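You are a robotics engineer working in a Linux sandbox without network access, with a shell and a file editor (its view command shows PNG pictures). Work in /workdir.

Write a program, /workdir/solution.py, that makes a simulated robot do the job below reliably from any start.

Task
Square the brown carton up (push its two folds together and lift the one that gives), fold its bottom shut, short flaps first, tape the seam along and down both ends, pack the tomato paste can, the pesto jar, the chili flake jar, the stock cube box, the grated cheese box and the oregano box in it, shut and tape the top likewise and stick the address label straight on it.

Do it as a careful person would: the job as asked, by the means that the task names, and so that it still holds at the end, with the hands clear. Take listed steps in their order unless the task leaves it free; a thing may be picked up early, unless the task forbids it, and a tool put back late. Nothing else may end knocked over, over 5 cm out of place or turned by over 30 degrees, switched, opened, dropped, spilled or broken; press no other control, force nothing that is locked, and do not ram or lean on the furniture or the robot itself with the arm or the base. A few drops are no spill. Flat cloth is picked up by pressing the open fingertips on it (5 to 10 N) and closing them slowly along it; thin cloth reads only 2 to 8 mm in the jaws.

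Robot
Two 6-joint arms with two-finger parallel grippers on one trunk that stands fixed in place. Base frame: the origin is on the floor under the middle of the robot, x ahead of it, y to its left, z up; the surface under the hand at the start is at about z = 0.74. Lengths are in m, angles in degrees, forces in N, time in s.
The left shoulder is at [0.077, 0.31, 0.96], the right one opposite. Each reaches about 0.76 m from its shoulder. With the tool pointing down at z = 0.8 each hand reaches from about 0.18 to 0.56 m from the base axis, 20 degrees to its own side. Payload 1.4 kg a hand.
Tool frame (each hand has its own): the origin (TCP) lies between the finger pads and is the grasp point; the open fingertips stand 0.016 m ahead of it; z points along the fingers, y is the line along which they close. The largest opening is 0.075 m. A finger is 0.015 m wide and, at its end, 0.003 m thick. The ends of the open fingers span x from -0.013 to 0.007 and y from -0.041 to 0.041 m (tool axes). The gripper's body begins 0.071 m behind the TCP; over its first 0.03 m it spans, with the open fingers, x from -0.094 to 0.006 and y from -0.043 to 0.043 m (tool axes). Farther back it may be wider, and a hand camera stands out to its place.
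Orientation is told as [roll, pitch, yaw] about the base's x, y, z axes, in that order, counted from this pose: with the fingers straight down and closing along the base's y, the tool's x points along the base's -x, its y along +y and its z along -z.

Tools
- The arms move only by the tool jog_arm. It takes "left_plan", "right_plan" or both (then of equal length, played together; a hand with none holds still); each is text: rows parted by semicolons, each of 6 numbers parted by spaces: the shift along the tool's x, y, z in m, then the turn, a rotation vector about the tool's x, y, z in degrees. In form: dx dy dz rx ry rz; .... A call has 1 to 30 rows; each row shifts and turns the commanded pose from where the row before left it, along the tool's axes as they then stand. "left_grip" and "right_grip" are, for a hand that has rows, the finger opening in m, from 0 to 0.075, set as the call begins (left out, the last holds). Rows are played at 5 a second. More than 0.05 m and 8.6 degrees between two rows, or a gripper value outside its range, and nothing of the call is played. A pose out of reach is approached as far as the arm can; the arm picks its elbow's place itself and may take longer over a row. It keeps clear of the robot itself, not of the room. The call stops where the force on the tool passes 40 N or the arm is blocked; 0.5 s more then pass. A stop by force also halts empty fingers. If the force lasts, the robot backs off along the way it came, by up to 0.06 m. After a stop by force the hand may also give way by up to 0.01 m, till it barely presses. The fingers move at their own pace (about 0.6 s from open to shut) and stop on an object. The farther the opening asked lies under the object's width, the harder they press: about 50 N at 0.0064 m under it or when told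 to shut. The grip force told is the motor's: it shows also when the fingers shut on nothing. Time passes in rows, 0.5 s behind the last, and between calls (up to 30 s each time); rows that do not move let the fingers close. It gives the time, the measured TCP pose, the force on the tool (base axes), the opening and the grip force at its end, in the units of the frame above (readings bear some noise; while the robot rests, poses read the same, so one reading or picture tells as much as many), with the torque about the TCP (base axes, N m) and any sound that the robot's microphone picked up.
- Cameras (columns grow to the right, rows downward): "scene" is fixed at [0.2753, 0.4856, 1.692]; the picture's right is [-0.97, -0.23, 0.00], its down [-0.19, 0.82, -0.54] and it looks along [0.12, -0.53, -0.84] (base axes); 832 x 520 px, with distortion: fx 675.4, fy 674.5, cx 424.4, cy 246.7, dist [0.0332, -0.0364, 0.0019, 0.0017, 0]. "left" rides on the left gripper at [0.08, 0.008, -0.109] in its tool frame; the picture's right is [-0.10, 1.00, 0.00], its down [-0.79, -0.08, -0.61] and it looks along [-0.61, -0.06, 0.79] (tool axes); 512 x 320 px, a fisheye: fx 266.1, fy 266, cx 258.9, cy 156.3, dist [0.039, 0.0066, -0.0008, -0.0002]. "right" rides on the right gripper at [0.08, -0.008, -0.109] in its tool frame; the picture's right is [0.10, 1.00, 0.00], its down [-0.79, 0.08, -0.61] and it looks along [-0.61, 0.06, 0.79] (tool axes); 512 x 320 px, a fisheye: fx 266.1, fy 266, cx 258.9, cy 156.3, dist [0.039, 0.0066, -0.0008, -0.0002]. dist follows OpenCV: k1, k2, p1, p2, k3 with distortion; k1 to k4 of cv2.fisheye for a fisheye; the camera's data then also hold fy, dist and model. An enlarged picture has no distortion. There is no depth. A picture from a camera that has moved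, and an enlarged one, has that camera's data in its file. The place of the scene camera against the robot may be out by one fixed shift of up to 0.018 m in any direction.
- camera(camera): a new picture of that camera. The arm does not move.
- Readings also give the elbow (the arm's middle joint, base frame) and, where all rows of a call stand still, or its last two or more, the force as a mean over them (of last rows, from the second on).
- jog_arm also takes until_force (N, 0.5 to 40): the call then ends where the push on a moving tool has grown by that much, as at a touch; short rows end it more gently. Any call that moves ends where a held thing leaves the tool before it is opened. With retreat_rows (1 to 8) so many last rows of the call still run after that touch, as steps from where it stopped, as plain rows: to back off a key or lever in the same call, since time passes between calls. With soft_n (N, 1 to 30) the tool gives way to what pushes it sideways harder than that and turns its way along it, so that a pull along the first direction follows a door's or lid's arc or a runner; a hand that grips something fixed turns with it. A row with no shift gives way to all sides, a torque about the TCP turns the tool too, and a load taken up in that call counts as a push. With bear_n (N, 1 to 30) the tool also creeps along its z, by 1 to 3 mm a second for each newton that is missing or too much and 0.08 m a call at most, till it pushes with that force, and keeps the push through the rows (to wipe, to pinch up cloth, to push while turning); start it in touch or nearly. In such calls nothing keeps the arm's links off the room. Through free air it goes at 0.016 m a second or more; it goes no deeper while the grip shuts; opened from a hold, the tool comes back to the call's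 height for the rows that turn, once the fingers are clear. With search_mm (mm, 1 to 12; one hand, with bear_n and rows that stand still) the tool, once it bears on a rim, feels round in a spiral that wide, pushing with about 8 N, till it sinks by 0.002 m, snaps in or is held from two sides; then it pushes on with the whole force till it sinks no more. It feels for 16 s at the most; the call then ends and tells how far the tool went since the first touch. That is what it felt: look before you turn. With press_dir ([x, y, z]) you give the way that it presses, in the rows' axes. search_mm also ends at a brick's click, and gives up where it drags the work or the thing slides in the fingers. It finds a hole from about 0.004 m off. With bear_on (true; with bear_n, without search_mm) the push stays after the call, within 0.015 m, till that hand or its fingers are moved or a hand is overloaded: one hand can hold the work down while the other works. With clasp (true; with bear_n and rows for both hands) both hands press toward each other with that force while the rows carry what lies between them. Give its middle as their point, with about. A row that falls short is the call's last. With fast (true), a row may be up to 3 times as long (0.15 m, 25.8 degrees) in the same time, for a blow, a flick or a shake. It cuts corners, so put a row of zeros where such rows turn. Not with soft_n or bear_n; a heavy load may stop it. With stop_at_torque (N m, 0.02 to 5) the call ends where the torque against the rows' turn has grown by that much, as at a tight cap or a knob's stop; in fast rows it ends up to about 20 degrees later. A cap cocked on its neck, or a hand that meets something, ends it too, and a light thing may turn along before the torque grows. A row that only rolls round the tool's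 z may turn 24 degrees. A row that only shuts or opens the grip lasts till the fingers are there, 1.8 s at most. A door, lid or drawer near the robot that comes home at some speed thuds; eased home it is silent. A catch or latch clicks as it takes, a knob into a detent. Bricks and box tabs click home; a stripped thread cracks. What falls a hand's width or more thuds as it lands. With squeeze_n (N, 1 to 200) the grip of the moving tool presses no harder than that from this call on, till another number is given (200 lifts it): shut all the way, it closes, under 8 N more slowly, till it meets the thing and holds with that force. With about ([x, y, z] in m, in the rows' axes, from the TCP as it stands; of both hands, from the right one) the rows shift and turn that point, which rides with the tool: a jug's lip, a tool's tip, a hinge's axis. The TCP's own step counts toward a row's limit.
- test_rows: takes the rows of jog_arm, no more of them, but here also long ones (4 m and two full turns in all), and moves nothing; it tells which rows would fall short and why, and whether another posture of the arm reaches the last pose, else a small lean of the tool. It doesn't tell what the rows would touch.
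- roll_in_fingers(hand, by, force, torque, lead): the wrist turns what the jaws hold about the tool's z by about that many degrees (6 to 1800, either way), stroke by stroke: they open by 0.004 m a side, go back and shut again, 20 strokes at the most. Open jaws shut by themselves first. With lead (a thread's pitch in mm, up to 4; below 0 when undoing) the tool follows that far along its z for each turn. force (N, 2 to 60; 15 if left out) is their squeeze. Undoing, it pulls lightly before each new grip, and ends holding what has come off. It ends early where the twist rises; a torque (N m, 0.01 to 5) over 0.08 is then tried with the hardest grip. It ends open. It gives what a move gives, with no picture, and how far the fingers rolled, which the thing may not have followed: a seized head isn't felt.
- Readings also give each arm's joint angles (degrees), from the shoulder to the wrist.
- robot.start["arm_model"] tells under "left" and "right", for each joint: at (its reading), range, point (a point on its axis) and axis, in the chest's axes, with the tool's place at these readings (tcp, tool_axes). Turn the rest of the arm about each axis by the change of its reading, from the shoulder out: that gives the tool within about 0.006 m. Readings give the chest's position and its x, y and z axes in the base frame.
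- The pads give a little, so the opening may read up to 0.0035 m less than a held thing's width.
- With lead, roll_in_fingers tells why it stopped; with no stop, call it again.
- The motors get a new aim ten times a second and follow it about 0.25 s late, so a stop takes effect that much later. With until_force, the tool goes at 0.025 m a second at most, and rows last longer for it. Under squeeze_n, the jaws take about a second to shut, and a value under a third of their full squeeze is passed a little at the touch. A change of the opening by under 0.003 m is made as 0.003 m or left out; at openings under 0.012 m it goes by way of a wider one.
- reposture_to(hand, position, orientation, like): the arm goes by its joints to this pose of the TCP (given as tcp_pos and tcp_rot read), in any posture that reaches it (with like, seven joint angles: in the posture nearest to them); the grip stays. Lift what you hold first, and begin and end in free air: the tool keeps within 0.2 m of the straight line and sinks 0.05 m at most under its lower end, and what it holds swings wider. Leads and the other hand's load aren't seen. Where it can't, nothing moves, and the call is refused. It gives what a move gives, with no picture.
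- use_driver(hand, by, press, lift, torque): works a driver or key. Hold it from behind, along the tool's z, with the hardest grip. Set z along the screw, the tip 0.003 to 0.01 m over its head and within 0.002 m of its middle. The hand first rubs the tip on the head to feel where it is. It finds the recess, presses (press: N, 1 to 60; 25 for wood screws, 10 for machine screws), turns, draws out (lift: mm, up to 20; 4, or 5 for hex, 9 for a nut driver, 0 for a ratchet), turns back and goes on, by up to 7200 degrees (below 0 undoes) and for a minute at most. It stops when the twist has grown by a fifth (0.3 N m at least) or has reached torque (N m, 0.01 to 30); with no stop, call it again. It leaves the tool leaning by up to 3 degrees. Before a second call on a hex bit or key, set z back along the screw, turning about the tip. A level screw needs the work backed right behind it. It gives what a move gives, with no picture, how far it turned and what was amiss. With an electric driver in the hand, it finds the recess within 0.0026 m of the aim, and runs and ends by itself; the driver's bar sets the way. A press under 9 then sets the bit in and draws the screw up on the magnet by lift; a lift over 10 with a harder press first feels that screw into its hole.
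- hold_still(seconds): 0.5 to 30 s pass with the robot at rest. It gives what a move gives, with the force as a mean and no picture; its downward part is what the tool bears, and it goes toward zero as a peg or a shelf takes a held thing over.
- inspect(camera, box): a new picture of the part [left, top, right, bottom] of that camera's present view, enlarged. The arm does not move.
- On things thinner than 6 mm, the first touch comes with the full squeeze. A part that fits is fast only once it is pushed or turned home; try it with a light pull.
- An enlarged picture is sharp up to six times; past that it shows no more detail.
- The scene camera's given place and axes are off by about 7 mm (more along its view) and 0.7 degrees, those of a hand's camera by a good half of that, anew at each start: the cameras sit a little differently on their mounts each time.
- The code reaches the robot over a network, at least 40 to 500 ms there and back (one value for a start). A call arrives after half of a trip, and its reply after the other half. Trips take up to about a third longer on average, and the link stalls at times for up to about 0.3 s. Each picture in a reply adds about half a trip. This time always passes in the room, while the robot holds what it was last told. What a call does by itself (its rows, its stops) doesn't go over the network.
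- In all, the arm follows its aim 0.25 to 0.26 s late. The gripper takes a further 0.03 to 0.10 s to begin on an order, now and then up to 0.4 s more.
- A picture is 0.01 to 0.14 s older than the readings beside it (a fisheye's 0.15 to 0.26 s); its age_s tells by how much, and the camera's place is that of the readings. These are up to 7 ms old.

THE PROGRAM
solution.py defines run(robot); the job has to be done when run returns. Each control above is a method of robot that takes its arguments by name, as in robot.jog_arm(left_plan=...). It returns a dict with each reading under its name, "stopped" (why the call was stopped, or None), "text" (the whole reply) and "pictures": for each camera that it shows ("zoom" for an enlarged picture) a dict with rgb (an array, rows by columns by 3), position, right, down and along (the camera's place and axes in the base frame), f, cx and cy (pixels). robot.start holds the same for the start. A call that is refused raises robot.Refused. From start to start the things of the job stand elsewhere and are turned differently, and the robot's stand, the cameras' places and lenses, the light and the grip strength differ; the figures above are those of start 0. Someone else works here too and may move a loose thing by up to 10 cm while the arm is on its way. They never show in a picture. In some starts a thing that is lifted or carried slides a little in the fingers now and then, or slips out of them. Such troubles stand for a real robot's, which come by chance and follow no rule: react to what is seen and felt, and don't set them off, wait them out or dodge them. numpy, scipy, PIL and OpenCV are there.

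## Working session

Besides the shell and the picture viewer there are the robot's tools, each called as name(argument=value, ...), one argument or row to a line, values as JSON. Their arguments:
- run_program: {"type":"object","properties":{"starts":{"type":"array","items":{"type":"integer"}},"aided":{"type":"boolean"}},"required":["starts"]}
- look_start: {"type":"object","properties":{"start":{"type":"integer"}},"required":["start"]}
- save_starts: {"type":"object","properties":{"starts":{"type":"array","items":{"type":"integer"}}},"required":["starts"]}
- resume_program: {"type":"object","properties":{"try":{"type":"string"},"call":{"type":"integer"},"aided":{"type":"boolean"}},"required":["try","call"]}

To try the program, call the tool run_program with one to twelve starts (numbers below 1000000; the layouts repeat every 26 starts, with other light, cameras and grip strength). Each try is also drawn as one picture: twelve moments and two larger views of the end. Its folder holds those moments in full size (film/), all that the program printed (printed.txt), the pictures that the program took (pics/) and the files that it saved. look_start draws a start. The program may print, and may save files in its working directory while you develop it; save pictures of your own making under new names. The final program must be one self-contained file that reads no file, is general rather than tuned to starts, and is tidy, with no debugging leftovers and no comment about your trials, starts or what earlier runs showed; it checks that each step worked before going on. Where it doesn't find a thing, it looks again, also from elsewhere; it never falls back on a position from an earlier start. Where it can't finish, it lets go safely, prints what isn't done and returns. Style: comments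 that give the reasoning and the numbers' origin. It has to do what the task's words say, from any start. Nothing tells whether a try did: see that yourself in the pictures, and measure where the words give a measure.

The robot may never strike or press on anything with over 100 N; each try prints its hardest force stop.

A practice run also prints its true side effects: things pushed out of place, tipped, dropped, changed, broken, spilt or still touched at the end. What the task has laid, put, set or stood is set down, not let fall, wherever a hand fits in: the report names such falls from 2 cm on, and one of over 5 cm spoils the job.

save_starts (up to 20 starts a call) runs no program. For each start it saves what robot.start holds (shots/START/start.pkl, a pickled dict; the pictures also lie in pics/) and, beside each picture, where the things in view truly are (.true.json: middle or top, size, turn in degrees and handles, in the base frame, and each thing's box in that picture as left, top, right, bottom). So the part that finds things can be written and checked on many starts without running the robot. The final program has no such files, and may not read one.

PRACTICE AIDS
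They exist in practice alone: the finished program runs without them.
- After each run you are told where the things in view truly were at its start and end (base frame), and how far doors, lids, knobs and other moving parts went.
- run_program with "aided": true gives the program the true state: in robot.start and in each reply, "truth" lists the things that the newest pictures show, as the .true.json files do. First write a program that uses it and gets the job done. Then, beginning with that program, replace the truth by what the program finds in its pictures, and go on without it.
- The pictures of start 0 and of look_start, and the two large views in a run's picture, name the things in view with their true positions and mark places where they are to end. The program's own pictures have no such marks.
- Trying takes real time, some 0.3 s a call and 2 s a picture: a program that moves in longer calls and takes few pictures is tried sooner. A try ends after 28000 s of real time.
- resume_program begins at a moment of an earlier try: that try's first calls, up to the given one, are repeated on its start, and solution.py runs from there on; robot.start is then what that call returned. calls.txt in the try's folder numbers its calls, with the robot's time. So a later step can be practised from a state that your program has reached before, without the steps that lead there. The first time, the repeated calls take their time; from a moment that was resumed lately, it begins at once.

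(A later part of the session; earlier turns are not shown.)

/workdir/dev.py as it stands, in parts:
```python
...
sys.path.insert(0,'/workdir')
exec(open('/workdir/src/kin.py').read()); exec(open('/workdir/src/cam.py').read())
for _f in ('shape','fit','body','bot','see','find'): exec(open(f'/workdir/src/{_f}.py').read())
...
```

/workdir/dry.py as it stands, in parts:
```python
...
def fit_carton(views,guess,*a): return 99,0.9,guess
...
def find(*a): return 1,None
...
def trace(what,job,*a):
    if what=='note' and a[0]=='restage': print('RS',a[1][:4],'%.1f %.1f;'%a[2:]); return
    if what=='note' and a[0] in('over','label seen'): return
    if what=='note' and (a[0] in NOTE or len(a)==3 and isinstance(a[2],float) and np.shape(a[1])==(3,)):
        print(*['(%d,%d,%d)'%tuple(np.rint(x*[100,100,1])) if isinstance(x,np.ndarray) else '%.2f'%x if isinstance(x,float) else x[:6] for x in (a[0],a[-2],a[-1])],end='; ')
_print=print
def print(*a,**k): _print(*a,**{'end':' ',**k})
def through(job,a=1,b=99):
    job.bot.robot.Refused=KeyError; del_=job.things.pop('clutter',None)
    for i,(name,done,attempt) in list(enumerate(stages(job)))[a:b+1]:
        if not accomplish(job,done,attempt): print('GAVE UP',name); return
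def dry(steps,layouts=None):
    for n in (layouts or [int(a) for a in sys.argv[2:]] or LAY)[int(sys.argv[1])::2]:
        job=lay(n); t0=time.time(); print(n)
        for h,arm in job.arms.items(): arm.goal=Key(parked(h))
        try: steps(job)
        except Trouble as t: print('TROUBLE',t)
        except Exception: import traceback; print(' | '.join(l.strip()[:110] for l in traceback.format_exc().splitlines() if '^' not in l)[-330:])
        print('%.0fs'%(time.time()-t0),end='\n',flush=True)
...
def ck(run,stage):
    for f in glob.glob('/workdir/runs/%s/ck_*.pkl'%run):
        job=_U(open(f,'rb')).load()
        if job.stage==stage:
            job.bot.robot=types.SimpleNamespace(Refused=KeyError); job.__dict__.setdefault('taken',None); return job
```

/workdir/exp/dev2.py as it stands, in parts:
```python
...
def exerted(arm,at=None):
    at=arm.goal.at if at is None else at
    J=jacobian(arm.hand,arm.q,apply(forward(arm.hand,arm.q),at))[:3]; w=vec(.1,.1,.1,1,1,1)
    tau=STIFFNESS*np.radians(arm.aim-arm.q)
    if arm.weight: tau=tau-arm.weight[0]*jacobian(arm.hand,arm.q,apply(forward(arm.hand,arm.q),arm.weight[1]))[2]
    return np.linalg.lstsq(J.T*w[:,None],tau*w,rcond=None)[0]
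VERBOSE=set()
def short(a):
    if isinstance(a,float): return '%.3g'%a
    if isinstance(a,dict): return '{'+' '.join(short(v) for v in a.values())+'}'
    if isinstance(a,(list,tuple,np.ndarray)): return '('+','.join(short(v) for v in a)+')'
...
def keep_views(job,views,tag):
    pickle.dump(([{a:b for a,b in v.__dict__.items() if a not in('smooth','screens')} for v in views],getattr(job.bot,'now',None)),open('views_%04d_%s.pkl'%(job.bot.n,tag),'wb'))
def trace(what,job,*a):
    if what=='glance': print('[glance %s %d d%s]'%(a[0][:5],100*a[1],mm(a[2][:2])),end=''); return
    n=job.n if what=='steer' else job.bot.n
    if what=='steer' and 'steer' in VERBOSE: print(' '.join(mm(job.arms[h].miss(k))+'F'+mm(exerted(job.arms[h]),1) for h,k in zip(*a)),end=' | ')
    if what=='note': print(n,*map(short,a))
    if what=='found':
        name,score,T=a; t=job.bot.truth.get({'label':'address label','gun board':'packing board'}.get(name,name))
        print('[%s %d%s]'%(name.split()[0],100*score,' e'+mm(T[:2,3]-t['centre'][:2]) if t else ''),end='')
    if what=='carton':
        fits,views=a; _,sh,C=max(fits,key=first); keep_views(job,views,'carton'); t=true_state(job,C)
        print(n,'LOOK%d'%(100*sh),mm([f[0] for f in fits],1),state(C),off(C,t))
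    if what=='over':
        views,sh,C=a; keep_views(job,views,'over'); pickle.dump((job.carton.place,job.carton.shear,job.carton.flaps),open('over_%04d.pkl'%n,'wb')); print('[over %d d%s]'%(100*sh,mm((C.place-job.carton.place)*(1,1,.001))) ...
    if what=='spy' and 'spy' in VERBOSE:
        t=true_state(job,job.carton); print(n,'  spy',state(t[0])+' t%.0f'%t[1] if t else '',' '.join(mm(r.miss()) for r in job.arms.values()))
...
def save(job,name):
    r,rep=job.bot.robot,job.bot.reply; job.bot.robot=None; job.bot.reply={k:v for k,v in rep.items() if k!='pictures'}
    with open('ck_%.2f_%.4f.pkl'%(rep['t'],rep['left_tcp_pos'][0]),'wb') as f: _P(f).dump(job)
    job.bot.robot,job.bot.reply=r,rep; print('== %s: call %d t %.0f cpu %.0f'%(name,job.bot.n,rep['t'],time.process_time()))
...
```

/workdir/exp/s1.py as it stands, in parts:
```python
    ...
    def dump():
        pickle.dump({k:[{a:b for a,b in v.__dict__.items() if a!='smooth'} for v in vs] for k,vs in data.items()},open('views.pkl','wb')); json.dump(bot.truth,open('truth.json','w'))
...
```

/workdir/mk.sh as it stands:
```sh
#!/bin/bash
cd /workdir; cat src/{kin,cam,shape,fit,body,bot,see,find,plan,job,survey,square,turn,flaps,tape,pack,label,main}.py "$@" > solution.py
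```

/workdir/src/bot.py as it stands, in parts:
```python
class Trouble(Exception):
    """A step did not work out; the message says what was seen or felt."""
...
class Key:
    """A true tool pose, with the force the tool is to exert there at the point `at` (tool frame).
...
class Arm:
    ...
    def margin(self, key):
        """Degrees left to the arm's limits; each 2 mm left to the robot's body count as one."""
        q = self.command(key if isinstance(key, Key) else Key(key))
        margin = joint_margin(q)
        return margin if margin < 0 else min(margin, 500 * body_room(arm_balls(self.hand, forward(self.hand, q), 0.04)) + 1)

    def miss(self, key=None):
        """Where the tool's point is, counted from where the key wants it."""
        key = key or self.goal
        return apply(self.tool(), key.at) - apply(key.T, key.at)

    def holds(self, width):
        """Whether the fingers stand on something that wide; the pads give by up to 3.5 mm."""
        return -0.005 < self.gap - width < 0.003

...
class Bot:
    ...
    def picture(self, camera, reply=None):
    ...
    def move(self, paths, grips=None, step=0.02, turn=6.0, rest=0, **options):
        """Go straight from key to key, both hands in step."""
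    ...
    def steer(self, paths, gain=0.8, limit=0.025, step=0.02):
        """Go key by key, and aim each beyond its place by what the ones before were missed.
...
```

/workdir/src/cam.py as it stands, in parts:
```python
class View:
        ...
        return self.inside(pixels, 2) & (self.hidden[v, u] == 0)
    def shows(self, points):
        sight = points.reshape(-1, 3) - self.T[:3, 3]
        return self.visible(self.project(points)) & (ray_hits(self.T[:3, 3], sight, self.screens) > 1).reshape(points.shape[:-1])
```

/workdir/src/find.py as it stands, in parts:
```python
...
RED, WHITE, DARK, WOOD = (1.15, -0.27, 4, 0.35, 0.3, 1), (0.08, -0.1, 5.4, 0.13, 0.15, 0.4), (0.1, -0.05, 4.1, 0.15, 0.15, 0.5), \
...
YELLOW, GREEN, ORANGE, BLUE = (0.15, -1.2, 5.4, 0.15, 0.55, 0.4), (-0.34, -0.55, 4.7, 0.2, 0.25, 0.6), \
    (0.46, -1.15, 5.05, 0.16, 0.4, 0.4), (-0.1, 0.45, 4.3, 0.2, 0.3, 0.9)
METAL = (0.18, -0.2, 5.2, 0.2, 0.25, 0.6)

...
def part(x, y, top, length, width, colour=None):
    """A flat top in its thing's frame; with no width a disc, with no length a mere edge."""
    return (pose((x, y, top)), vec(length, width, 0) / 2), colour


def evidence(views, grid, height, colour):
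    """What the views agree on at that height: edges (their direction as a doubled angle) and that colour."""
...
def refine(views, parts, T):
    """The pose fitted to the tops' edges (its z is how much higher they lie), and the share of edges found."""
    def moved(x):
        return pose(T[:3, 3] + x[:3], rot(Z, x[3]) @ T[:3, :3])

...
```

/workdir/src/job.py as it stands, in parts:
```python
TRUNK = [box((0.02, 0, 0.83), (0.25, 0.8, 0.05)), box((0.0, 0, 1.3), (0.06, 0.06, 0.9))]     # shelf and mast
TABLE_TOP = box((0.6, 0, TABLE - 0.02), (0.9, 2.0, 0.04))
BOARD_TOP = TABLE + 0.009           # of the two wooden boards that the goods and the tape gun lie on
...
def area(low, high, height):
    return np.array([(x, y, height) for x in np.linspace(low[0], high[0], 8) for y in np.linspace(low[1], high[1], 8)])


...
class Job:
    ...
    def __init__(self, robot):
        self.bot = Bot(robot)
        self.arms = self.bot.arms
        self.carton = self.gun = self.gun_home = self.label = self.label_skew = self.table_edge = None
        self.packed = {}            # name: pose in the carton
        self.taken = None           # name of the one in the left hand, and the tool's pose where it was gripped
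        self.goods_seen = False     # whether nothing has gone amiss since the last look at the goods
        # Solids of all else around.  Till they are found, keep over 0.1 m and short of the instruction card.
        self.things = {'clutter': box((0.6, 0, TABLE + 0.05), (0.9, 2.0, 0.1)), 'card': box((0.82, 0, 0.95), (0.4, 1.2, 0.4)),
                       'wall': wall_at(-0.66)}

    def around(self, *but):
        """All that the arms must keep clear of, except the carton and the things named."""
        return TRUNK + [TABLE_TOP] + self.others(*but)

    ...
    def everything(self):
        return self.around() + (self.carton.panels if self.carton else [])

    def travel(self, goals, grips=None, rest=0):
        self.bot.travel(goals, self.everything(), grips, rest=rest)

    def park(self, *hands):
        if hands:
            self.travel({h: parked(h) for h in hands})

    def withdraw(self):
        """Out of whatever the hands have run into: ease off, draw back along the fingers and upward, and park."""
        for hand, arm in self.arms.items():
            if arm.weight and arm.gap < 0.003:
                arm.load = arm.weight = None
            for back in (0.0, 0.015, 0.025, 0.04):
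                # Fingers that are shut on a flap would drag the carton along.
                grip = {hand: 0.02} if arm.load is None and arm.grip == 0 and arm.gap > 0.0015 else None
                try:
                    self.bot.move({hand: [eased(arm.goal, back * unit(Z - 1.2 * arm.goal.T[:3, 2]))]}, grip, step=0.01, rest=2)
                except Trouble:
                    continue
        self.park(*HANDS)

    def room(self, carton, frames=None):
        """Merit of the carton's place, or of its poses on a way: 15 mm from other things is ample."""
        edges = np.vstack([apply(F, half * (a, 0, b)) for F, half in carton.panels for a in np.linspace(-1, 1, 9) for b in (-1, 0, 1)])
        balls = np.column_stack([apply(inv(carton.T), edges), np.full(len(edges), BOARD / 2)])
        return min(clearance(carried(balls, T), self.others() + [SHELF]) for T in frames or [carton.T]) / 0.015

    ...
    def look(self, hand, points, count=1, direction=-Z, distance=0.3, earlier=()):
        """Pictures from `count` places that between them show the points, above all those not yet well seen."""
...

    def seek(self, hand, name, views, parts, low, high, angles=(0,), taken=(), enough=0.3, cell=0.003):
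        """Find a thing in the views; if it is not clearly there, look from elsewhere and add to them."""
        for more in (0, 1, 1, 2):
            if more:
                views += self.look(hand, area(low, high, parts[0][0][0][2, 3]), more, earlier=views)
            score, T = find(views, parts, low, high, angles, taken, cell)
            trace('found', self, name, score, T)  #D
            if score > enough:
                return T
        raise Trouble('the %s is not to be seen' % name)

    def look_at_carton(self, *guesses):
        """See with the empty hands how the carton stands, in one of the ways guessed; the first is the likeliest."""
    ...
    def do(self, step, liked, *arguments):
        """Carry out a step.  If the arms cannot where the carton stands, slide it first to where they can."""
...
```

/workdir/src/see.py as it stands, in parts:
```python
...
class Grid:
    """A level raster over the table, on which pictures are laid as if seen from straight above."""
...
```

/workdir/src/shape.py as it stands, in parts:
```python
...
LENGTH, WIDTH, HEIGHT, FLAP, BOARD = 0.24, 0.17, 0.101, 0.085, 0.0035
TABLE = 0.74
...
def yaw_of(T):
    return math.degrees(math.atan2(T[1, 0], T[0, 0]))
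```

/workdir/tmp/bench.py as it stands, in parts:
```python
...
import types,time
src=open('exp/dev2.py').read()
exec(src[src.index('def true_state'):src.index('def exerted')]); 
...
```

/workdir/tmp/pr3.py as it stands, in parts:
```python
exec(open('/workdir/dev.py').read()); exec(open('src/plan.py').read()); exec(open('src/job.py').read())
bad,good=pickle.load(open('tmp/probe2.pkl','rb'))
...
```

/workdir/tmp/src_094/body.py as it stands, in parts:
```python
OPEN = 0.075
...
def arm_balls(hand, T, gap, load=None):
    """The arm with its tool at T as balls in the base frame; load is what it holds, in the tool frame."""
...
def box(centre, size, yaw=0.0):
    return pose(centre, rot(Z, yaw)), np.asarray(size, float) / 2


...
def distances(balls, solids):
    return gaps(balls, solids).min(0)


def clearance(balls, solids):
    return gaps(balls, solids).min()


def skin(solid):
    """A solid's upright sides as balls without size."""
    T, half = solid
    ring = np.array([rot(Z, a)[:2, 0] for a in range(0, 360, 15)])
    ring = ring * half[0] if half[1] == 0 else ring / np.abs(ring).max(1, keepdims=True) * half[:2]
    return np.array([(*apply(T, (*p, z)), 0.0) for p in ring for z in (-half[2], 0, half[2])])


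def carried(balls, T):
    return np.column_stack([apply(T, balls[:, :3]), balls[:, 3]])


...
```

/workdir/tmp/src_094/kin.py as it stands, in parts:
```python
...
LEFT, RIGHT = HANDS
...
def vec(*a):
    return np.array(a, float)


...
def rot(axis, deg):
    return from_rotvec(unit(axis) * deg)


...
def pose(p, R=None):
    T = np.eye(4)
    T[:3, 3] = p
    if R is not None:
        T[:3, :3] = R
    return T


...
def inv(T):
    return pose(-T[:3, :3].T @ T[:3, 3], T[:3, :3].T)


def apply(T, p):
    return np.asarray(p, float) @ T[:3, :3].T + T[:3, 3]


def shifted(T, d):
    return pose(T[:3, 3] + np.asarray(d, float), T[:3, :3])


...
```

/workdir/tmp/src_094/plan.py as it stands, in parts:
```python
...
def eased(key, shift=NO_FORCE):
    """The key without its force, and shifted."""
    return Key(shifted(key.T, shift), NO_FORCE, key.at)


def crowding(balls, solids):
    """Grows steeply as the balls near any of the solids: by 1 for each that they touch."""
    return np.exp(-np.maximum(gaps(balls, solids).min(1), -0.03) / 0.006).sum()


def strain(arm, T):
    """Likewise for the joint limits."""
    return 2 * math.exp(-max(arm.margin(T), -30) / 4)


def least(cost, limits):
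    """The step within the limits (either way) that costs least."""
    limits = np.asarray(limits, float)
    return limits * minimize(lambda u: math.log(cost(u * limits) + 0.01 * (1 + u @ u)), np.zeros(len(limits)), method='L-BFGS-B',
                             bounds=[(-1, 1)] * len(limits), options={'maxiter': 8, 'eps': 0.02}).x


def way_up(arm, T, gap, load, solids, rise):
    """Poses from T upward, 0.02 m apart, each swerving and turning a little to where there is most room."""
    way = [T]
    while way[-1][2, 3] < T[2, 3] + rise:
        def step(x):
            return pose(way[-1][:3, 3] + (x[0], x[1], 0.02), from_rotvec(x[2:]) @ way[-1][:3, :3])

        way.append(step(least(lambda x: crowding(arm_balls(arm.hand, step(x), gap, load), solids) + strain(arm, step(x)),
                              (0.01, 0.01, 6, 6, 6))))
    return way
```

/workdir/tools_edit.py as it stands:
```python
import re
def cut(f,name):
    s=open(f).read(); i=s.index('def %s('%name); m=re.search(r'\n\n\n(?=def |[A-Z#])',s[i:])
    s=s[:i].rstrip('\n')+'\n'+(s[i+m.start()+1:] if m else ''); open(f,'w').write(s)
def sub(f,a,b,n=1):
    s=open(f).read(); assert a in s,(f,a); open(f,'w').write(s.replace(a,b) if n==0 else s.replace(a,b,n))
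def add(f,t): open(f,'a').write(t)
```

```bash
cd /workdir && cp -r src tmp/src_100 && cat > src/goods.py <<'EOF'


# Size (mm; no width: round), the colours of top and side, and the slot in the carton: mm along and across from
# its middle, turn of the thing and lean of the hand (degrees), and the grip's shift along the thing (mm).
# Between the upright flaps the hand has only 10 mm to spare; this order and these slots are what leaves
# it most room, by a search over the models of hand, carton and goods.
GOODS = {'stock cube box': ((66, 42, 30), (YELLOW, YELLOW), (-70, -32, 13, 35, 18)),
         'grated cheese box': ((60, 45, 58), (BLUE, BLUE), (-73, 30, -4, 35, 15)),
         'tomato paste can': ((53, 0, 62), (METAL, RED), (69, -42, -33, -20, 4)),
         'pesto jar': ((54, 0, 66), (GREEN, None), (46, 30, 18, -12, 4)),
         'oregano box': ((56, 36, 50), (WHITE, WHITE), (4, -28, 3, 7, -4)),
         'chili flake jar': ((42, 0, 70), (ORANGE, ORANGE), (-12, 27, -3, 6, 4))}
FLOOR = TABLE + 2 * BOARD           # inside the carton


def half_of(name):
    return np.array(GOODS[name][0]) / 2000


def toppled(name):
    """Its half sizes when it lies on its side.  A can or jar then counts as a box, with x towards its lid."""
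    a, b, c = half_of(name)
    return vec(a, c, b) if b else vec(c, a, a)


def rolls(name, half):
    return half_of(name)[1] == 0 and half[1] > 0


def looks(name, half, foot):
    """What to look for.  The can's lid only mirrors the room, so it is known by its red side."""
    (length, width, height), (top, side) = 2 * half, GOODS[name][1]
    if rolls(name, half):
        return [part(0, 0, foot + half[2], length, width, side)] + [part(half[0] - 0.007, 0, foot + half[2], 0.014, width, top)] * (top != METAL)
    return [part(0, 0, foot + height, length, width, top)] + [part(0, 0, foot + 0.01, length, 0, side)] * (top == METAL)


def inside_of(solid, points):
    """How far inside a solid's outline on the table the points lie; negative outside."""
    points = np.atleast_2d(points)[:, :3]
    return -distances(np.column_stack([points, np.zeros(len(points))]), [(solid[0], solid[1] + Z)])


def in_carton(job, T):
    return job.carton.turns == 3 and inside_of(box(job.carton.middle, (WIDTH, LENGTH, 0), job.carton.place[2]), T[:3, 3]) > 0


def contents(job):
    return [(job.carton.T @ F, half) for F, half in job.packed.values()]


def resting(job, T, half):
    """A solid at the place of T: on the board, on the table, or on the carton's floor."""
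    beside = 'goods board' in job.things and inside_of(job.things['goods board'], T[:3, 3]) < 0
    foot = FLOOR if in_carton(job, T) else TABLE if beside else BOARD_TOP
    return shifted(T, (foot + half[2] - T[2, 3]) * Z), half


def locate(job, name, views, low, high, taken):
    """Score and solid of the likeliest way in which the thing rests there.  Unless something fell, that is upright."""
    def fit(half, foot, low, high, taken):
        parts, turn = looks(name, half, foot), 360 if rolls(name, half) else 180 if half[1] else 1
        score, T = find(views, parts, low, high, range(0, turn, 10), taken)
        T, half = resting(job, T if rolls(name, half) else refine(views, parts[:1], T)[0], half)
        return score, (shifted(T, (foot - FLOOR) * Z * (foot > BOARD_TOP)), half)

    best = fit(half_of(name), BOARD_TOP, low, high, taken)
    if best[0] < 0.45 and 'goods board' in job.things:
        best = max(best, fit(half_of(name), TABLE, low, high, taken), key=first)
    if job.fall is not None or best[0] < 0.2:
        others = [fit(toppled(name), foot, low, high, taken) for foot in (BOARD_TOP, TABLE)]
        # In the carton it may lie on one of the goods that are packed.
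        others += [fit(half, FLOOR + 2 * below[2], T[:2, 3] - 0.03, T[:2, 3] + 0.03, ()) for T, below in contents(job)
                   for half in (half_of(name), toppled(name)) if job.taken and job.taken[0] == name]
        trace('note', job, 'locate', name[:5], best[0], [o[0] for o in others])  #D
        best = max(best, *((0.85 * score, solid) for score, solid in others), key=first)
    trace('found', job, name, best[0], best[1][0])  #D
    return best


def find_goods(job, views, low, high):
    """The goods that are not yet packed; the pale ones last, when the others' places are ruled out."""
    taken = contents(job)
    for name in sorted(set(GOODS) - set(job.packed), key=lambda n: (WHITE in GOODS[n][1], METAL in GOODS[n][1], n)):
        job.things[name] = job.search(LEFT, name, views, area(low, high, TABLE + 0.05), lambda: locate(job, name, views, low, high, taken), 0.25)
        taken.append(job.things[name])
    # A heap of blue cloth lies somewhere behind the board.  It is about 0.22 wide and 0.08 high.
    grid = Grid((0.25, 0.2), (0.9, 0.8), 0.01)
    blue = cv2.erode(evidence(views, grid, TABLE + 0.03, CLOTH)[2], None) > 0.4
    if blue.sum() > 15:
        job.things['cloth'] = pose((*grid.xy[blue].mean(0), TABLE + 0.04)), vec(0.11, 0, 0.04)


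def look_at_goods(job):
    """Find them anew, up to 0.12 m from where they were or 0.2 m from where one fell."""
    places = np.array([job.things[name][0][:2, 3] for name in GOODS if name not in job.packed])
    low, high = places.min(0) - 0.12, places.max(0) + 0.12
    views = job.look(LEFT, area(low, high, TABLE + 0.05), 3, (0, -0.2, -1))
    if job.fall is not None:
        middle = job.carton.middle[:2]
        views += job.look(LEFT, area(middle - (0.07, 0.1), middle + (0.07, 0.1), FLOOR + 0.04), 2, distance=0.33)
        views += job.look(LEFT, area(job.fall - 0.15, job.fall + 0.15, TABLE + 0.03), 2, earlier=views)
        low, high = np.min([low, job.fall - 0.2, middle - 0.13], 0), np.max([high, job.fall + 0.2, middle + 0.13], 0)
    trace('goods', job, views, low, high)  #D
    find_goods(job, views, np.maximum(low, (job.table_edge, -1)), high)


def glance(views, name, solid, reach):
    """The thing's pose if the views show it within `reach` of where it is thought to be, or else None."""
    T, half = solid
    parts = looks(name, half, T[2, 3] - half[2])
    score, found = find(views, parts, T[:2, 3] - reach, T[:2, 3] + reach, yaw_of(T) + np.arange(-10, 11, 5) * bool(half[1]))
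    trace('glance', None, name, score, found[:3, 3] - T[:3, 3])  #D
    return shifted(found, T[2, 3] * Z) if score > 0.22 else None
EOF
cat > src/pack.py <<'EOF'


def grip_on(solid, azimuth, lean, offset=0.0, depth=0.005):
    T, half = solid
    R = rot(Z, azimuth)
    return pose(T[:3, 3] + (half[2] - depth) * Z + offset * R[:, 0], R @ rot(Y, lean) @ np.diag([1.0, -1.0, -1.0]))


def grips_on(solid, leans, offset=0.0, every=180, depth=0.005):
    return [grip_on(solid, yaw_of(solid[0]) + a, lean, offset, depth) for a in range(0, 360, every if solid[1][1] else 15) for lean in leans]


def grips_to_right(solid):
    """Grips on a lying can or jar, from the side of its lid, with which the hand clears the table both now and upright."""
    return [grip_on(solid, yaw_of(solid[0]) + 180 * (lean < 0), lean, math.copysign(0.014, lean), solid[1][2] - 0.002)
            for lean in (50, 46, 42, -26, -31)]


def slot(carton, name, half, change=(0, 0, 0, 0)):
    """The thing in its slot, and the tool's pose on it."""
    along, across, yaw, lean, offset = GOODS[name][2]
    Q = rot(Z, carton.place[2] + 90)
    yaw += carton.place[2] + 90 + change[2]
    solid = pose(vec(*carton.place[:2], FLOOR + half[2]) + Q @ vec(along / 1000 + change[0], across / 1000 + change[1], 0), rot(Z, yaw)), half
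    return solid, grip_on(solid, yaw, lean + change[3], offset / 1000)


def width_in(solid, T):
    """What the jaws of a tool at T close on."""
    F, half = solid
    return 2 * half[0] if half[1] == 0 else 2 * np.abs(T[:3, 1] @ F[:3, :3]) @ half


def in_the_way(job, name):
    """All that a hand with that thing has to keep clear of, but what it stands on."""
    return TRUNK + job.others(name, 'goods board') + [panel for i, panel in enumerate(job.carton.panels) if i % 3 != 1] + contents(job)


def best_grip(job, name, solid, grips):
    """Cost and pose of the grip that has most room for the open fingers and for the joints; over 1 is too tight."""
    arm, solids = job.arms[LEFT], in_the_way(job, name)
    best = (np.inf, None)
    for cost, T in sorted(((strain(arm, T) + strain(arm, shifted(T, 0.02 * Z)), T) for T in grips), key=first):
        if cost < best[0]:
            best = min(best, (cost + crowding(arm_balls(LEFT, T, gap_for(job, solid, T)), solids), T), key=first)
    return best


def gap_for(job, solid, T):
    return min(OPEN, width_in(solid, T) + (0.012 if in_carton(job, solid[0]) else 0.022))


def take(job, name, T):
    """Grip a thing with the tool at T and lift it, unless a last look shows that it has been moved."""
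    bot, arm, solid, solids = job.bot, job.arms[LEFT], job.things[name], in_the_way(job, name)
    width, gap, deep = width_in(solid, T), gap_for(job, solid, T), in_carton(job, solid[0])
    # Coming along its fingers, the hand has the thing in full view.
    down = way_up(arm, T, gap, None, solids + [TABLE_TOP], 0.2 if deep else 0.07, 0 if deep else 0.8)[::-1]
    bot.travel({LEFT: down[0]}, job.everything() + contents(job), {LEFT: gap}, rest=2)
    seen = glance([bot.picture(LEFT)], name, solid, 0.007)
    if seen is None:
        raise Trouble('the %s is no longer where it was' % name)
    down = [shifted(F, (seen - solid[0])[:3, 3] / 2) for F in down]
    bot.move({LEFT: down[:-2]})
    bot.steer({LEFT: [Key(F) for F in down[-2:]]})
    bot.move({LEFT: [arm.goal]}, {LEFT: 0.0}, rest=5, squeeze_n=25)
    trace('note', job, 'grip', 1000 * (arm.gap - width), 1000 * arm.miss())  #D
    if not arm.holds(width):
        bot.move({LEFT: [arm.goal]}, {LEFT: gap}, rest=4)
        bot.move({LEFT: down[::-1]})
        raise Trouble('the fingers did not close on the %s' % name)
    arm.load, arm.weight = carried(skin(solid), inv(T)), (1.0, apply(inv(T), solid[0][:3, 3]))
    job.taken, job.fall = (name, T), None
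    bot.move({LEFT: way_up(arm, down[-1], width, arm.load, solids + [TABLE_TOP], 0.2 if deep else 0.09)[1:]})


def put(job, name, solid, T, check=None):
    """Lower the held thing into that place, let go and come up again; `check` may call it off over the place."""
    bot, arm, width, solids = job.bot, job.arms[LEFT], width_in(solid, T), in_the_way(job, name)
    rise = 0.2 if in_carton(job, solid[0]) else 0.07
    down = way_up(arm, T, width, arm.load, solids, rise)[::-1]
    up = way_up(arm, T, width + 0.007, None, solids + [solid], rise)
    bot.travel({LEFT: down[0]}, job.around(name) + job.carton.panels + contents(job), rest=2)
    if check and not check():
        return False
    bot.move({LEFT: down[:-4]})
    bot.steer({LEFT: [Key(F) for F in down[-5:]]})
    if not arm.holds(width):
        raise Trouble('the %s has left the fingers' % name)
    trace('note', job, 'put', 1000 * (arm.gap - width), 1000 * arm.miss())  #D
    arm.load = arm.weight = job.taken = None
    job.things[name] = solid
    bot.move({LEFT: [arm.goal]}, {LEFT: width + 0.007}, rest=3)
    bot.move({LEFT: up[1:]})
    return True


def restage(job, name, grips, wanted, upright=False):
    """Move a thing by one of the grips to where, and turned so that, the hand can take it with one of the wanted ones."""
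    solid, others = job.things[name], job.others(name, 'goods board') + job.carton.panels
    cost, T = best_grip(job, name, solid, grips)
    half, held = half_of(name) if upright else solid[1], pose(NO_SHIFT, rot(Y, -90 * upright)) @ inv(solid[0]) @ T
    best = (np.inf,)
    for x, y in sorted(itertools.product(job.table_edge + np.arange(0.05, 0.31, 0.025), np.arange(0.0, 0.56, 0.025)),
                       key=lambda spot: math.dist(spot, solid[0][:2, 3])):
        for turn in sorted(range(-150, 181, 30), key=abs):
            there = resting(job, pose((x, y, 0), rot(Z, turn) @ solid[0][:3, :3]), half)
            inside = inside_of(job.things['goods board'], skin(there))
            if (inside.min() > -0.004 or inside.max() < -0.01) and clearance(skin(there), others) > 0.025 and not in_carton(job, there[0]):
                total = best_grip(job, name, there, [there[0] @ held])[0] + abs(turn) / 900
                if total < best[0]:
                    best = min(best, (total + best_grip(job, name, there, wanted(there))[0], there), key=first)
        if best[0] < 0.4:
            break
    trace('note', job, 'restage', name, cost, best[0])  #D
    if max(cost, best[0]) > 2:
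        raise Trouble('the hand finds no room to take the %s' % name)
    take(job, name, T)
    put(job, name, best[1], best[1][0] @ held)


def plain_grips(name, solid):
    if rolls(name, solid[1]):
        return grips_on(solid, range(-20, 41, 10), depth=solid[1][2] - 0.004)
    return grips_on(solid, range(-20, 46, 5), 0.004, 90)


def free_slot(job, name, half):
    """How to change the thing's slot so that the hand has most room there; by much only if something fell into it."""
    arm, carton, solids = job.arms[LEFT], job.carton, in_the_way(job, name)
    later = [slot(carton, other, half_of(other))[0] for other in GOODS if other != name and other not in job.packed]

    def cost(change):
        there, T = slot(carton, name, half, change)
        return (crowding(arm_balls(LEFT, T, width_in(there, T) + 0.006, carried(skin(there), inv(T))), solids) + strain(arm, T)
                + sum(min(crowding(skin(there), [other]), 2) for other in later))

    def bettered(start):
        return start + least(lambda step: cost(start + step), (0.004, 0.004, 5, 4))

    change = bettered(np.zeros(4))
    trace('note', job, 'slot', cost(change))  #D
    if cost(change) > 4:
        along, across, yaw, lean, _ = GOODS[name][2]
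        tries = np.random.default_rng(0).uniform(-1, 1, (1500, 4)) * (0.09, 0.055, 35, 35) - (along / 1000, across / 1000, yaw, lean)
        change = min([change] + [bettered(bettered(start)) for start in sorted(tries, key=cost)[:6]], key=cost)
        trace('note', job, 'other slot', cost(change), change)  #D
    return change


def pack_next(job, carton):
    """Pack the next of the goods.  The carton has to stand where the left hand reaches all slots still empty."""
    bot, todo = job.bot, [name for name in GOODS if name not in job.packed]
    yield min(job.arms[LEFT].margin(shifted(slot(carton, name, half_of(name))[1], h * Z)) for name in todo for h in (0, 0.045)) / 5
    yield
    name = todo[0]
    half = half_of(name) if half_of(name)[1] == 0 else job.things[name][1]

    def wanted(solid):
        return grips_on(solid, [GOODS[name][2][3] + change[3]], GOODS[name][2][4] / 1000)

    def cost(grips):
        return best_grip(job, name, job.things[name], grips(job.things[name]))[0]

    def still_there():
        views = [bot.picture(LEFT)]
        _, share, seen = fit_carton(views, job.carton, 0.01, 1.0)
        trace('over', job, views, share, seen)  #D
        return share > 0.45 and np.linalg.norm(seen.middle - job.carton.middle) < 0.012 and abs(seen.place[2] - job.carton.place[2]) < 3

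    job.park(RIGHT)
    # What has fallen into the carton is taken up again and set down properly, unless no hand fits in there.
    if not in_carton(job, job.things[name][0]) or cost(functools.partial(plain_grips, name)) <= 2:
        change = free_slot(job, name, half)
        if rolls(name, job.things[name][1]):
            if cost(grips_to_right) > 1.0:
                restage(job, name, plain_grips(name, job.things[name]), grips_to_right)
            restage(job, name, grips_to_right(job.things[name]), wanted, upright=True)
        if cost(wanted) > 1.0:
            restage(job, name, plain_grips(name, job.things[name]), wanted)
        take(job, name, best_grip(job, name, job.things[name], wanted(job.things[name]))[1])
        if not put(job, name, *slot(job.carton, name, half, change), still_there):
            job.look_at_carton()
            job.park(RIGHT)
            put(job, name, *slot(job.carton, name, half, change))
    there = job.things[name]
    seen = glance(job.look(LEFT, skin(there)[2::3, :3], distance=0.3), name, there, 0.02)
    job.packed[name] = inv(job.carton.T) @ (there[0] if seen is None else seen), there[1]
    del job.things[name]
    job.taken = job.fall = None


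def pack(job, liked):
    if job.arms[LEFT].load is not None:
        name, T = job.taken
        put(job, name, job.things[name], T)
    if not job.goods_seen:
        look_at_goods(job)
    job.goods_seen = False
    job.do(pack_next, liked)
    job.goods_seen = True
EOF
cat > tmp/e.py <<'EOF'
from tools_edit import *
f='src/job.py'
sub(f,"""        self.packed = {}            # name: pose in the carton
        self.taken = None           # name of the one in the left hand, and the tool's pose where it was gripped
""","""        self.packed = {}            # name: solid, in the carton's frame
        self.taken = None           # name of the one in the left hand, and the tool's pose where it was gripped
        self.fall = None            # over which place of the table a thing has left the fingers
""")
sub(f,"""            if arm.weight and arm.gap < 0.003:
                arm.load = arm.weight = None
""","""            if arm.weight:
                self.bot.move({hand: [eased(arm.goal)]}, {hand: 0.0}, rest=8)
                if arm.gap < 0.008:
                    arm.load = arm.weight = None
                    self.fall = arm.goal.T[:2, 3]
""")
sub(f,'''    def seek(self, hand, name, views, parts, low, high, angles=(0,), taken=(), enough=0.3, cell=0.003):
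        """Find a thing in the views; if it is not clearly there, look from elsewhere and add to them."""
        for more in (0, 1, 1, 2):
            if more:
                views += self.look(hand, area(low, high, parts[0][0][0][2, 3]), more, earlier=views)
            score, T = find(views, parts, low, high, angles, taken, cell)
            trace('found', self, name, score, T)  #D
            if score > enough:
                return T
        raise Trouble('the %s is not to be seen' % name)
''','''    def search(self, hand, name, views, points, finder, enough):
        """What the finder finds in the views; if it is not clearly there, look from elsewhere and add to them."""
        for more in (0, 1, 1, 2):
            views += self.look(hand, points, more, earlier=views)
            score, found = finder()
            if isinstance(found, np.ndarray): trace('found', self, name, score, found)  #D
            if score > enough:
                return found
        raise Trouble('the %s is not to be seen' % name)

    def seek(self, hand, name, views, parts, low, high, angles=(0,), enough=0.3):
        return self.search(hand, name, views, area(low, high, parts[0][0][0][2, 3]),
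                           lambda: find(views, parts, low, high, angles, cell=0.003), enough)
''')
f='src/plan.py'
sub(f,'''def way_up(arm, T, gap, load, solids, rise):
    """Poses from T upward, 0.02 m apart, each swerving and turning a little to where there is most room."""
    way = [T]
''','''def way_up(arm, T, gap, load, solids, rise, slant=0.0):
    """Poses from T upward, 0.02 m apart, each swerving and turning a little to where there is most room.

    With a slant of 1 the way leads back along the fingers.
    """
    way, drift = [T], -0.02 * slant * T[:2, 2] / max(-T[2, 2], 0.7)
''')
sub(f,"(x[0], x[1], 0.02)","(*(x[:2] + drift), 0.02)")
f='src/find.py'
sub(f,"METAL = (0.18, -0.2, 5.2, 0.2, 0.25, 0.6)","METAL, CLOTH = (0.18, -0.2, 5.2, 0.2, 0.25, 0.6), (-0.6, 0.15, 4.8, 0.25, 0.2, 0.8)")
sub('src/cam.py',"""== 0)
    def shows""","""== 0)

    def shows""")
sub('exp/dev2.py',"job.__dict__.setdefault('taken',None)","job.__dict__.setdefault('taken',None); job.__dict__.setdefault('fall',None); job.packed={n:(F if isinstance(F,tuple) else (F,half_of(n))) for n,F in job.packed.items()}")
sub('exp/dev2.py',"    if what=='over':","    if what=='goods' and job.fall is not None: keep_views(job,a[0],'goods'); pickle.dump(a[1:],open('goods_%04d.pkl'%n,'wb')); save(job,'fall')\n    if what=='over':")
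sub('dry.py',"job.__dict__.setdefault('taken',None);","job.__dict__.setdefault('taken',None); job.__dict__.setdefault('fall',None); job.packed={n:(F if isinstance(F,tuple) else (F,half_of(n))) for n,F in job.packed.items()};")
sub('mk.sh','tape,pack','tape,goods,pack')
EOF
python3 tmp/e.py; grep -n "tape.*pack\|'pack'" off.py dev.py; grep -n "seek(" src/*.py | cut -c1-170; cat off.py | head -40
```

```text
off.py:4:for _f in 'kin cam shape fit body bot see find plan job survey square turn flaps tape pack label main'.split(): exec(compile(open(f'/workdir/src/{_f}.py').read(),f'/workdir/src/{_f}.py','exec'))
src/job.py:133:    def seek(self, hand, name, views, parts, low, high, angles=(0,), enough=0.3):
src/survey.py:37:    T = job.seek(RIGHT, 'tape gun', views, GUN_TOPS, low, high, range(40, 141, 5), enough=0.4)
src/survey.py:45:    T = job.seek(RIGHT, 'label', views, LABEL_TOPS, low, high, range(-60, 61, 5))
src/survey.py:53:    T = job.seek(hand, name, views, [part(0, 0, BOARD_TOP, *size, WOOD)], middle - reach, middle + reach, angles, enough=0.2)
src/survey.py:67:    job.table_edge = job.seek(LEFT, 'edge of the table', both, [part(0, 0, TABLE, 0, 0.9)], (0.15, -0.12), (0.42, -0.08))[0, 3]
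src/survey.py:68:    foot = job.seek(LEFT, 'instruction card', both, [part(0, 0, TABLE + 0.002, 0, 0.42)],
# offline header: solution.py's names + lay(n) -> Job with true things, no robot
import os,sys,pickle,builtins,json,glob,time
os.makedirs('/workdir/tmp/dry',exist_ok=True); os.chdir('/workdir/tmp/dry')
for _f in 'kin cam shape fit body bot see find plan job survey square turn flaps tape pack label main'.split(): exec(compile(open(f'/workdir/src/{_f}.py').read(),f'/workdir/src/{_f}.py','exec'))
def trace(*a): pass
np.set_printoptions(precision=3,suppress=True,linewidth=170)
LAY=[n for n in range(25) if n!=23]
EDGE={0:25,1:30,2:30,3:30,4:30,5:25,6:25,8:30,9:25,10:25,11:30,12:25,13:25,15:30,16:30,17:35,18:25,19:35,20:25,21:25,22:35}
def layout_truth(n):
    if n==7: return pickle.load(open('/workdir/runs/033_start7/ck_survey.pkl','rb'))[1]['truth']
    return json.load(open(glob.glob('/workdir/runs/07[89]_start%d/truth.json'%n)[0]))
def lay(n,empty=False):
    class R: start=pickle.load(open(f'/workdir/shots/{n}/start.pkl','rb'))
    job=Job(R); T=job.T=layout_truth(n); job.things={}; g=T['goods board']['centre']
    job.table_edge=EDGE.get(n,5*round((g[0]-0.205)*20))/100
    for k,name in (('goods board','goods board'),('packing board','gun board'),('label feeder','feeder')):
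        if k in T: t=T[k]; job.things[name]=box(t['centre'],t['size'],t['yaw'])
    for k in GOODS: job.things[k]=pose(T[k]['centre'],rot(Z,T[k]['yaw'])),half_of(k)
    t=T['red tape gun']; job.gun=pose(vec(*t['centre'])+rot(Z,t['yaw']-90)@vec(0.0164,-0.049,-0.006),rot(Z,t['yaw']-180)@DOWN); job.things.update(gun_solids(job.gun))
    t=T['address label']; job.label=pose(t['centre'],rot(Z,t['yaw']+90))@pose((-0.057,0,0)); job.things['label']=job.label@pose((0.015,0,0)),vec(0.015,0.038,0.002)
    c=T.get('carton leaflet',dict(centre=[job.table_edge+0.575,g[1]-0.3],yaw=-90))
    job.things['card']=(pose([*c['centre'][:2],TABLE],rot(Z,c['yaw']+90))@pose([-0.096,0,0],rot(Y,25))@pose([0.02,0,0.15]),vec(0.02,0.22,0.15))
    c=T['brown carton']; job.carton=Carton(vec(*c['centre'][:2],c['yaw']+90)-0.085*rot(Z,c['yaw']+90)[:,1])
    g=job.things['gun board']; job.things['wall']=wall_at(min(-0.66,apply(g[0],g[1]*CORNERS)[:,1].min()-0.05))
    if empty: job.things={'card':box((1.2,0,0.9),(0.1,0.1,0.1))}; job.table_edge=0.2
    return job
def plot(job,cartons=(),label='',S=400):
    im=np.full((int(0.75*S),int(1.3*S),3),255,np.uint8)
    px=lambda p:np.rint(np.column_stack([(0.55-p[:,1])*S,(0.87-p[:,0])*S])).astype(np.int32)
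    for v in np.arange(-0.7,0.6,0.1): cv2.line(im,*map(tuple,px(vec([0,v,0],[1,v,0]))),(235,235,235) if abs(v)>0.01 else (180,180,180))
    for v in np.arange(0.2,0.9,0.1): cv2.line(im,*map(tuple,px(vec([v,-1,0],[v,1,0]))),(235,235,235) if abs(v-0.5)>0.01 else (180,180,180))
    cv2.line(im,*map(tuple,px(vec([job.table_edge,-1,0],[job.table_edge,1,0]))),(0,0,0))
    for n,(T,h) in job.things.items():
        h=h if h[1] else vec(h[0],h[0],h[2])*0.9
        cv2.polylines(im,[cv2.convexHull(px(apply(T,h*CORNERS)))],True,(255,0,0) if n in GOODS else (0,0,200))
    for C,col in zip(cartons,((200,120,0),(0,160,0),(160,0,160),(0,160,160))): cv2.polylines(im,[cv2.convexHull(px(C.corners))],True,col)
    cv2.putText(im,str(label),(4,16),0,0.5,(0,0,0)); return im
def sheet(ims,cols,out='/workdir/tmp/m.png'):
    h=max(i.shape[0] for i in ims); w=max(i.shape[1] for i in ims); rows=-(-len(ims)//cols)
    S=np.zeros((rows*(h+2),cols*(w+2),3),np.uint8)
```

```bash
cd /workdir && sed -i 's/tape pack label/tape goods pack label/' off.py && cat > tmp/e.py <<'EOF'
from tools_edit import *
sub('src/goods.py',"    if job.fall is not None or best[0] < 0.2:","    if job.fall is not None or best[0] < 0.2 or name in job.things and np.any(job.things[name][1] != half_of(name)):")
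sub('dry.py',"    if what=='note' and a[0] in('over','label seen'): return","    if what=='note' and a[0] in('slot','other slot'): print('%.1f'%a[1]); return\n    if what=='note' and a[0] in('over','label seen'): return")
EOF
python3 tmp/e.py; cat > tmp/p3.py <<'EOF'
exec(open('/workdir/dry.py').read())
for run in ['100_start60','100_start65','100_start66','096_start57','096_start59','100_start62'][int(sys.argv[1])::2]:
    t=time.time(); print('\n',run); through(ck(run,9),9,14); print('%.0fs'%(time.time()-t))
EOF
cat par2.sh; ./par2.sh tmp/p3.py
```

```text
#!/bin/bash
export OMP_NUM_THREADS=1; cd /workdir; f=$1; shift
python3 $f 0 "$@" > tmp/a.txt 2>&1 & python3 $f 1 "$@" > tmp/b.txt 2>&1; wait; cat tmp/a.txt tmp/b.txt | sort -n -s -k1,1

 096_start59 pack_n (32,-4,0) 2.00; 0.8 pack_n (32,-4,0) 2.00; 1.0 pack_n (32,-4,0) 2.00; 0.8 pack_n (32,-4,0) 2.00; 1.5 pack_n (32,-4,0) 2.00; 1.2 pack_n (32,-4,0) 2.00; 0.9 149s 
 096_start57 pack_n (32,-7,-6) 1.85; 0.8 pack_n (32,-7,-6) 1.85; 1.0 pack_n (32,-7,-6) 1.85; 0.9 pack_n (32,-7,-6) 1.85; 1.9 pack_n (32,-7,-6) 2.00; 1.3 RS oreg 0.0 0.1; pack_n (32,-7,-6) 2.00; 1.0 160s 
 100_start60 pack_n (37,-6,-1) 1.40; 0.7 RS stoc 0.1 0.1; pack_n (37,-6,-1) 1.40; 1.0 pack_n (37,-6,-1) 1.40; 0.8 pack_n (37,-6,-1) 1.40; 1.7 pack_n (37,-6,-1) 1.97; 1.2 pack_n (37,-6,-1) 2.00; 0.9 149s 
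 100_start66 pack_n (27,-2,1) 2.00; 0.7 RS stoc 0.1 0.1; pack_n (27,-2,1) 2.00; 1.0 pack_n (27,-2,1) 2.00; 0.9 pack_n (27,-2,1) 2.00; 1.8 pack_n (27,-2,1) 2.00; 1.2 pack_n (27,-2,1) 2.00; 0.9 161s 
 100_start65 pack_n (33,-7,0) 1.59; 0.8 pack_n (33,-7,0) 1.59; 1.0 pack_n (33,-7,0) 1.59; 0.9 pack_n (33,-7,0) 1.59; 1.7 pack_n (33,-7,0) 2.00; 1.2 pack_n (33,-7,0) 2.00; 0.9 150s 
 100_start62 pack_n (34,6,0) 2.00; 0.8 pack_n (34,6,0) 2.00; 1.0 pack_n (34,6,0) 2.00; 0.8 pack_n (34,6,0) 2.00; 1.7 pack_n (34,6,0) 2.00; 1.2 pack_n (34,6,0) 2.00; 0.9 160s 
```

```bash
cd /workdir && cat > tmp/p4.py <<'EOF'
exec(open('/workdir/dry.py').read())
import cProfile,pstats,io
job=ck('100_start62',9); p=cProfile.Profile(); p.runcall(through,job,9,10)
s=io.StringIO(); pstats.Stats(p,stream=s).sort_stats('cumtime').print_stats(24); _print('\n'.join(l[:140] for l in s.getvalue().splitlines()[6:]).replace('/workdir/src/',''))
EOF
OMP_NUM_THREADS=1 python3 tmp/p4.py; sed -n '/^def link_frames/,/^def joint_margin/p' src/kin.py
```

```text
pack_n (34,6,0) 2.00; 0.8 pack_n (34,6,0) 2.00; 1.0         1    0.000    0.000   67.356   67.356 <string>:40(through)
        2    0.000    0.000   67.355   33.678 main.py:39(accomplish)
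        2    0.000    0.000   67.355   33.678 main.py:31(<lambda>)
        2    0.000    0.000   67.355   33.678 pack.py:193(pack)
        2    0.000    0.000   67.294   33.647 job.py:186(do)
        6    0.000    0.000   67.294   11.216 pack.py:151(pack_next)
        2    0.000    0.000   67.258   33.629 job.py:22(perform)
      117    0.002    0.000   65.181    0.557 plan.py:95(least)
       65    0.002    0.000   62.473    0.961 plan.py:102(way_up)
    24575    0.152    0.000   62.472    0.003 plan.py:98(<lambda>)
    24240    0.109    0.000   59.633    0.002 plan.py:112(<lambda>)
        2    0.000    0.000   39.622   19.811 pack.py:77(put)
    24853    0.244    0.000   36.773    0.001 bot.py:80(margin)
    24595    0.077    0.000   36.500    0.001 plan.py:90(strain)
        9    0.001    0.000   34.019    3.780 bot.py:208(travel)


def link_frames(hand, q):
    """How each of the six links has moved from the zero posture, and the tool's pose."""
    points, dirs = joint_lines(hand)
    T, frames = np.eye(4), []
    for p, a, dq in zip(points, dirs, np.asarray(q, float) - Q_ZERO):
        R = from_rotvec(a * dq)
        T = T @ pose(p - R @ p, R)
        frames.append(T)
    return frames, T @ pose([0.5654, 0.3 * SIDE[hand], 1.24], np.column_stack([-Z, Y, X]))


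def forward(hand, q):
    return link_frames(hand, q)[1]


def inverse(hand, T):
    """Joint angles (elbow up) that put the tool at T, or at each of many; too far bends the elbow backward."""
    s, R = SIDE[hand], T[..., :3, :3]
    x, y, z = np.moveaxis(R @ WRIST_IN_TOOL + T[..., :3, 3] - (0.06, 0.3 * s, 0.96), -1, 0)
    heading = np.arctan2(y, x)
    c, n = np.cos(heading)[..., None], np.sin(heading)[..., None]
    out, across = c * R[..., 0, :] + n * R[..., 1, :], c * R[..., 1, :] - n * R[..., 0, :]
    yaw = np.arctan2(across[..., 2], np.hypot(out[..., 2], R[..., 2, 2]))
    pitch = np.arctan2(-R[..., 2, 2], out[..., 2])
    a = np.hypot(x, y) - 0.02 - WRIST_LINK * np.cos(pitch)
    b = z + WRIST_LINK * np.sin(pitch)
    cos_elbow = (a * a + b * b - UPPER_ARM ** 2 - FOREARM ** 2) / (2 * UPPER_ARM * FOREARM)
    elbow = np.arccos(np.minimum(np.maximum(cos_elbow, -1), 1)) - np.sqrt(2 * np.maximum(cos_elbow - 1, 0))
    lean = np.arctan2(a, b) - np.arctan2(FOREARM * np.sin(elbow), UPPER_ARM + FOREARM * np.cos(elbow))
    elbow = elbow + FOREARM_BEND
    up = np.sin(pitch)[..., None] * out + np.cos(pitch)[..., None] * R[..., 2, :]
    return np.degrees(np.array([-s * heading, lean, elbow, wrap(pitch - lean - elbow + math.pi / 2, 2 * math.pi),
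                                math.pi / 2 + s * yaw, -s * np.arctan2(up[..., 1], -up[..., 0])]).T)


def joint_margin(q):
```

```bash
cd /workdir && sed -n '1,60p;96,112p;158,185p' src/kin.py
```

```text
import functools
import itertools
import math
import numpy as np
import cv2
from scipy.spatial.transform import Rotation
from scipy.optimize import least_squares, minimize
from scipy.spatial.distance import cdist

X, Y, Z = np.eye(3)
DOWN = np.diag([-1.0, 1.0, -1.0])      # tool axes with the fingers straight down
HANDS = ('left', 'right')
LEFT, RIGHT = HANDS
SIDE = {LEFT: 1.0, RIGHT: -1.0}
OTHER = {LEFT: RIGHT, RIGHT: LEFT}
ORIENTATIONS = Rotation.random(16000, random_state=0).as_matrix()


def vec(*a):
    return np.array(a, float)


def first(items):
    return items[0]


def unit(v):
    v = np.asarray(v, float)
    return v / np.linalg.norm(v, axis=-1, keepdims=True)


def rot(axis, deg):
    return from_rotvec(unit(axis) * deg)


def rotvec(R):
    return np.degrees(cv2.Rodrigues(np.ascontiguousarray(R))[0][:, 0])


def from_rotvec(v):
    return cv2.Rodrigues(np.radians(np.asarray(v, float)))[0]


def wrap(deg, period=360.0):
    return (deg + period / 2) % period - period / 2


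def pose(p, R=None):
    T = np.eye(4)
    T[:3, 3] = p
    if R is not None:
        T[:3, :3] = R
    return T


def poses(places, rotations):
    T = np.tile(np.eye(4), (len(rotations), 1, 1))
    T[:, :3, 3], T[:, :3, :3] = places, rotations
    return T

def blend(A, B, s):
    return pose(A[:3, 3] + s * (B[:3, 3] - A[:3, 3]),
                A[:3, :3] @ from_rotvec(s * rotvec(A[:3, :3].T @ B[:3, :3])))


# Arm geometry: robot.start["arm_model"] unwound to the readings (0, 0, 90, 0, 90, 0), base frame.
Q_ZERO = vec(0, 0, 90, 0, 90, 0)
Q_LOW = vec(-148, -88, 2, -88, 2, -118)
Q_HIGH = vec(173, 118, 175, 88, 178, 118)
UPPER_ARM, FOREARM, FOREARM_BEND = 0.264, math.hypot(0.245, 0.06), math.atan2(0.06, 0.245)
WRIST_LINK = 0.074
WRIST_IN_TOOL = vec(-0.044, 0, -0.1664)


def joint_lines(hand):
    s = SIDE[hand]
    y = 0.3 * s


def joint_axes(hand, frames):
    """A point on each joint's axis and its direction, for links that stand at frames."""
    points, dirs = joint_lines(hand)
    F = np.array(frames)
    return np.einsum('nij,nj->ni', F[:, :3, :3], points) + F[:, :3, 3], np.einsum('nij,nj->ni', F[:, :3, :3], dirs)


def jacobian(hand, q, point):
    """Rows: speed of a point that rides with the tool, then the tool's turning speed, per joint (rad)."""
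    points, dirs = joint_axes(hand, link_frames(hand, q)[0])
    return np.vstack([np.cross(dirs, point - points).T, dirs.T])


def weight_torques(hand, q):
    """Torque of the arm's own weight about each joint (N m), from rough link masses."""
    frames = link_frames(hand, q)[0]
    points, dirs = joint_axes(hand, frames)
    y = 0.3 * SIDE[hand]
    masses = vec(0, 1.4, 1.0, 0.45, 0.4, 0.7)
    centres = ([0, y, 0], [0.08, y, 1.09], [0.2, y, 1.275], [0.385, y, 1.3], [0.41, y, 1.284], [0.47, y, 1.275])
    moments = np.array([m * apply(F, c) for m, F, c in zip(masses, frames, centres)])
    levers = np.cumsum(moments[::-1], 0)[::-1] - np.cumsum(masses[::-1])[::-1, None] * points
    return -9.81 * (dirs[:, 0] * levers[:, 1] - dirs[:, 1] * levers[:, 0])
```

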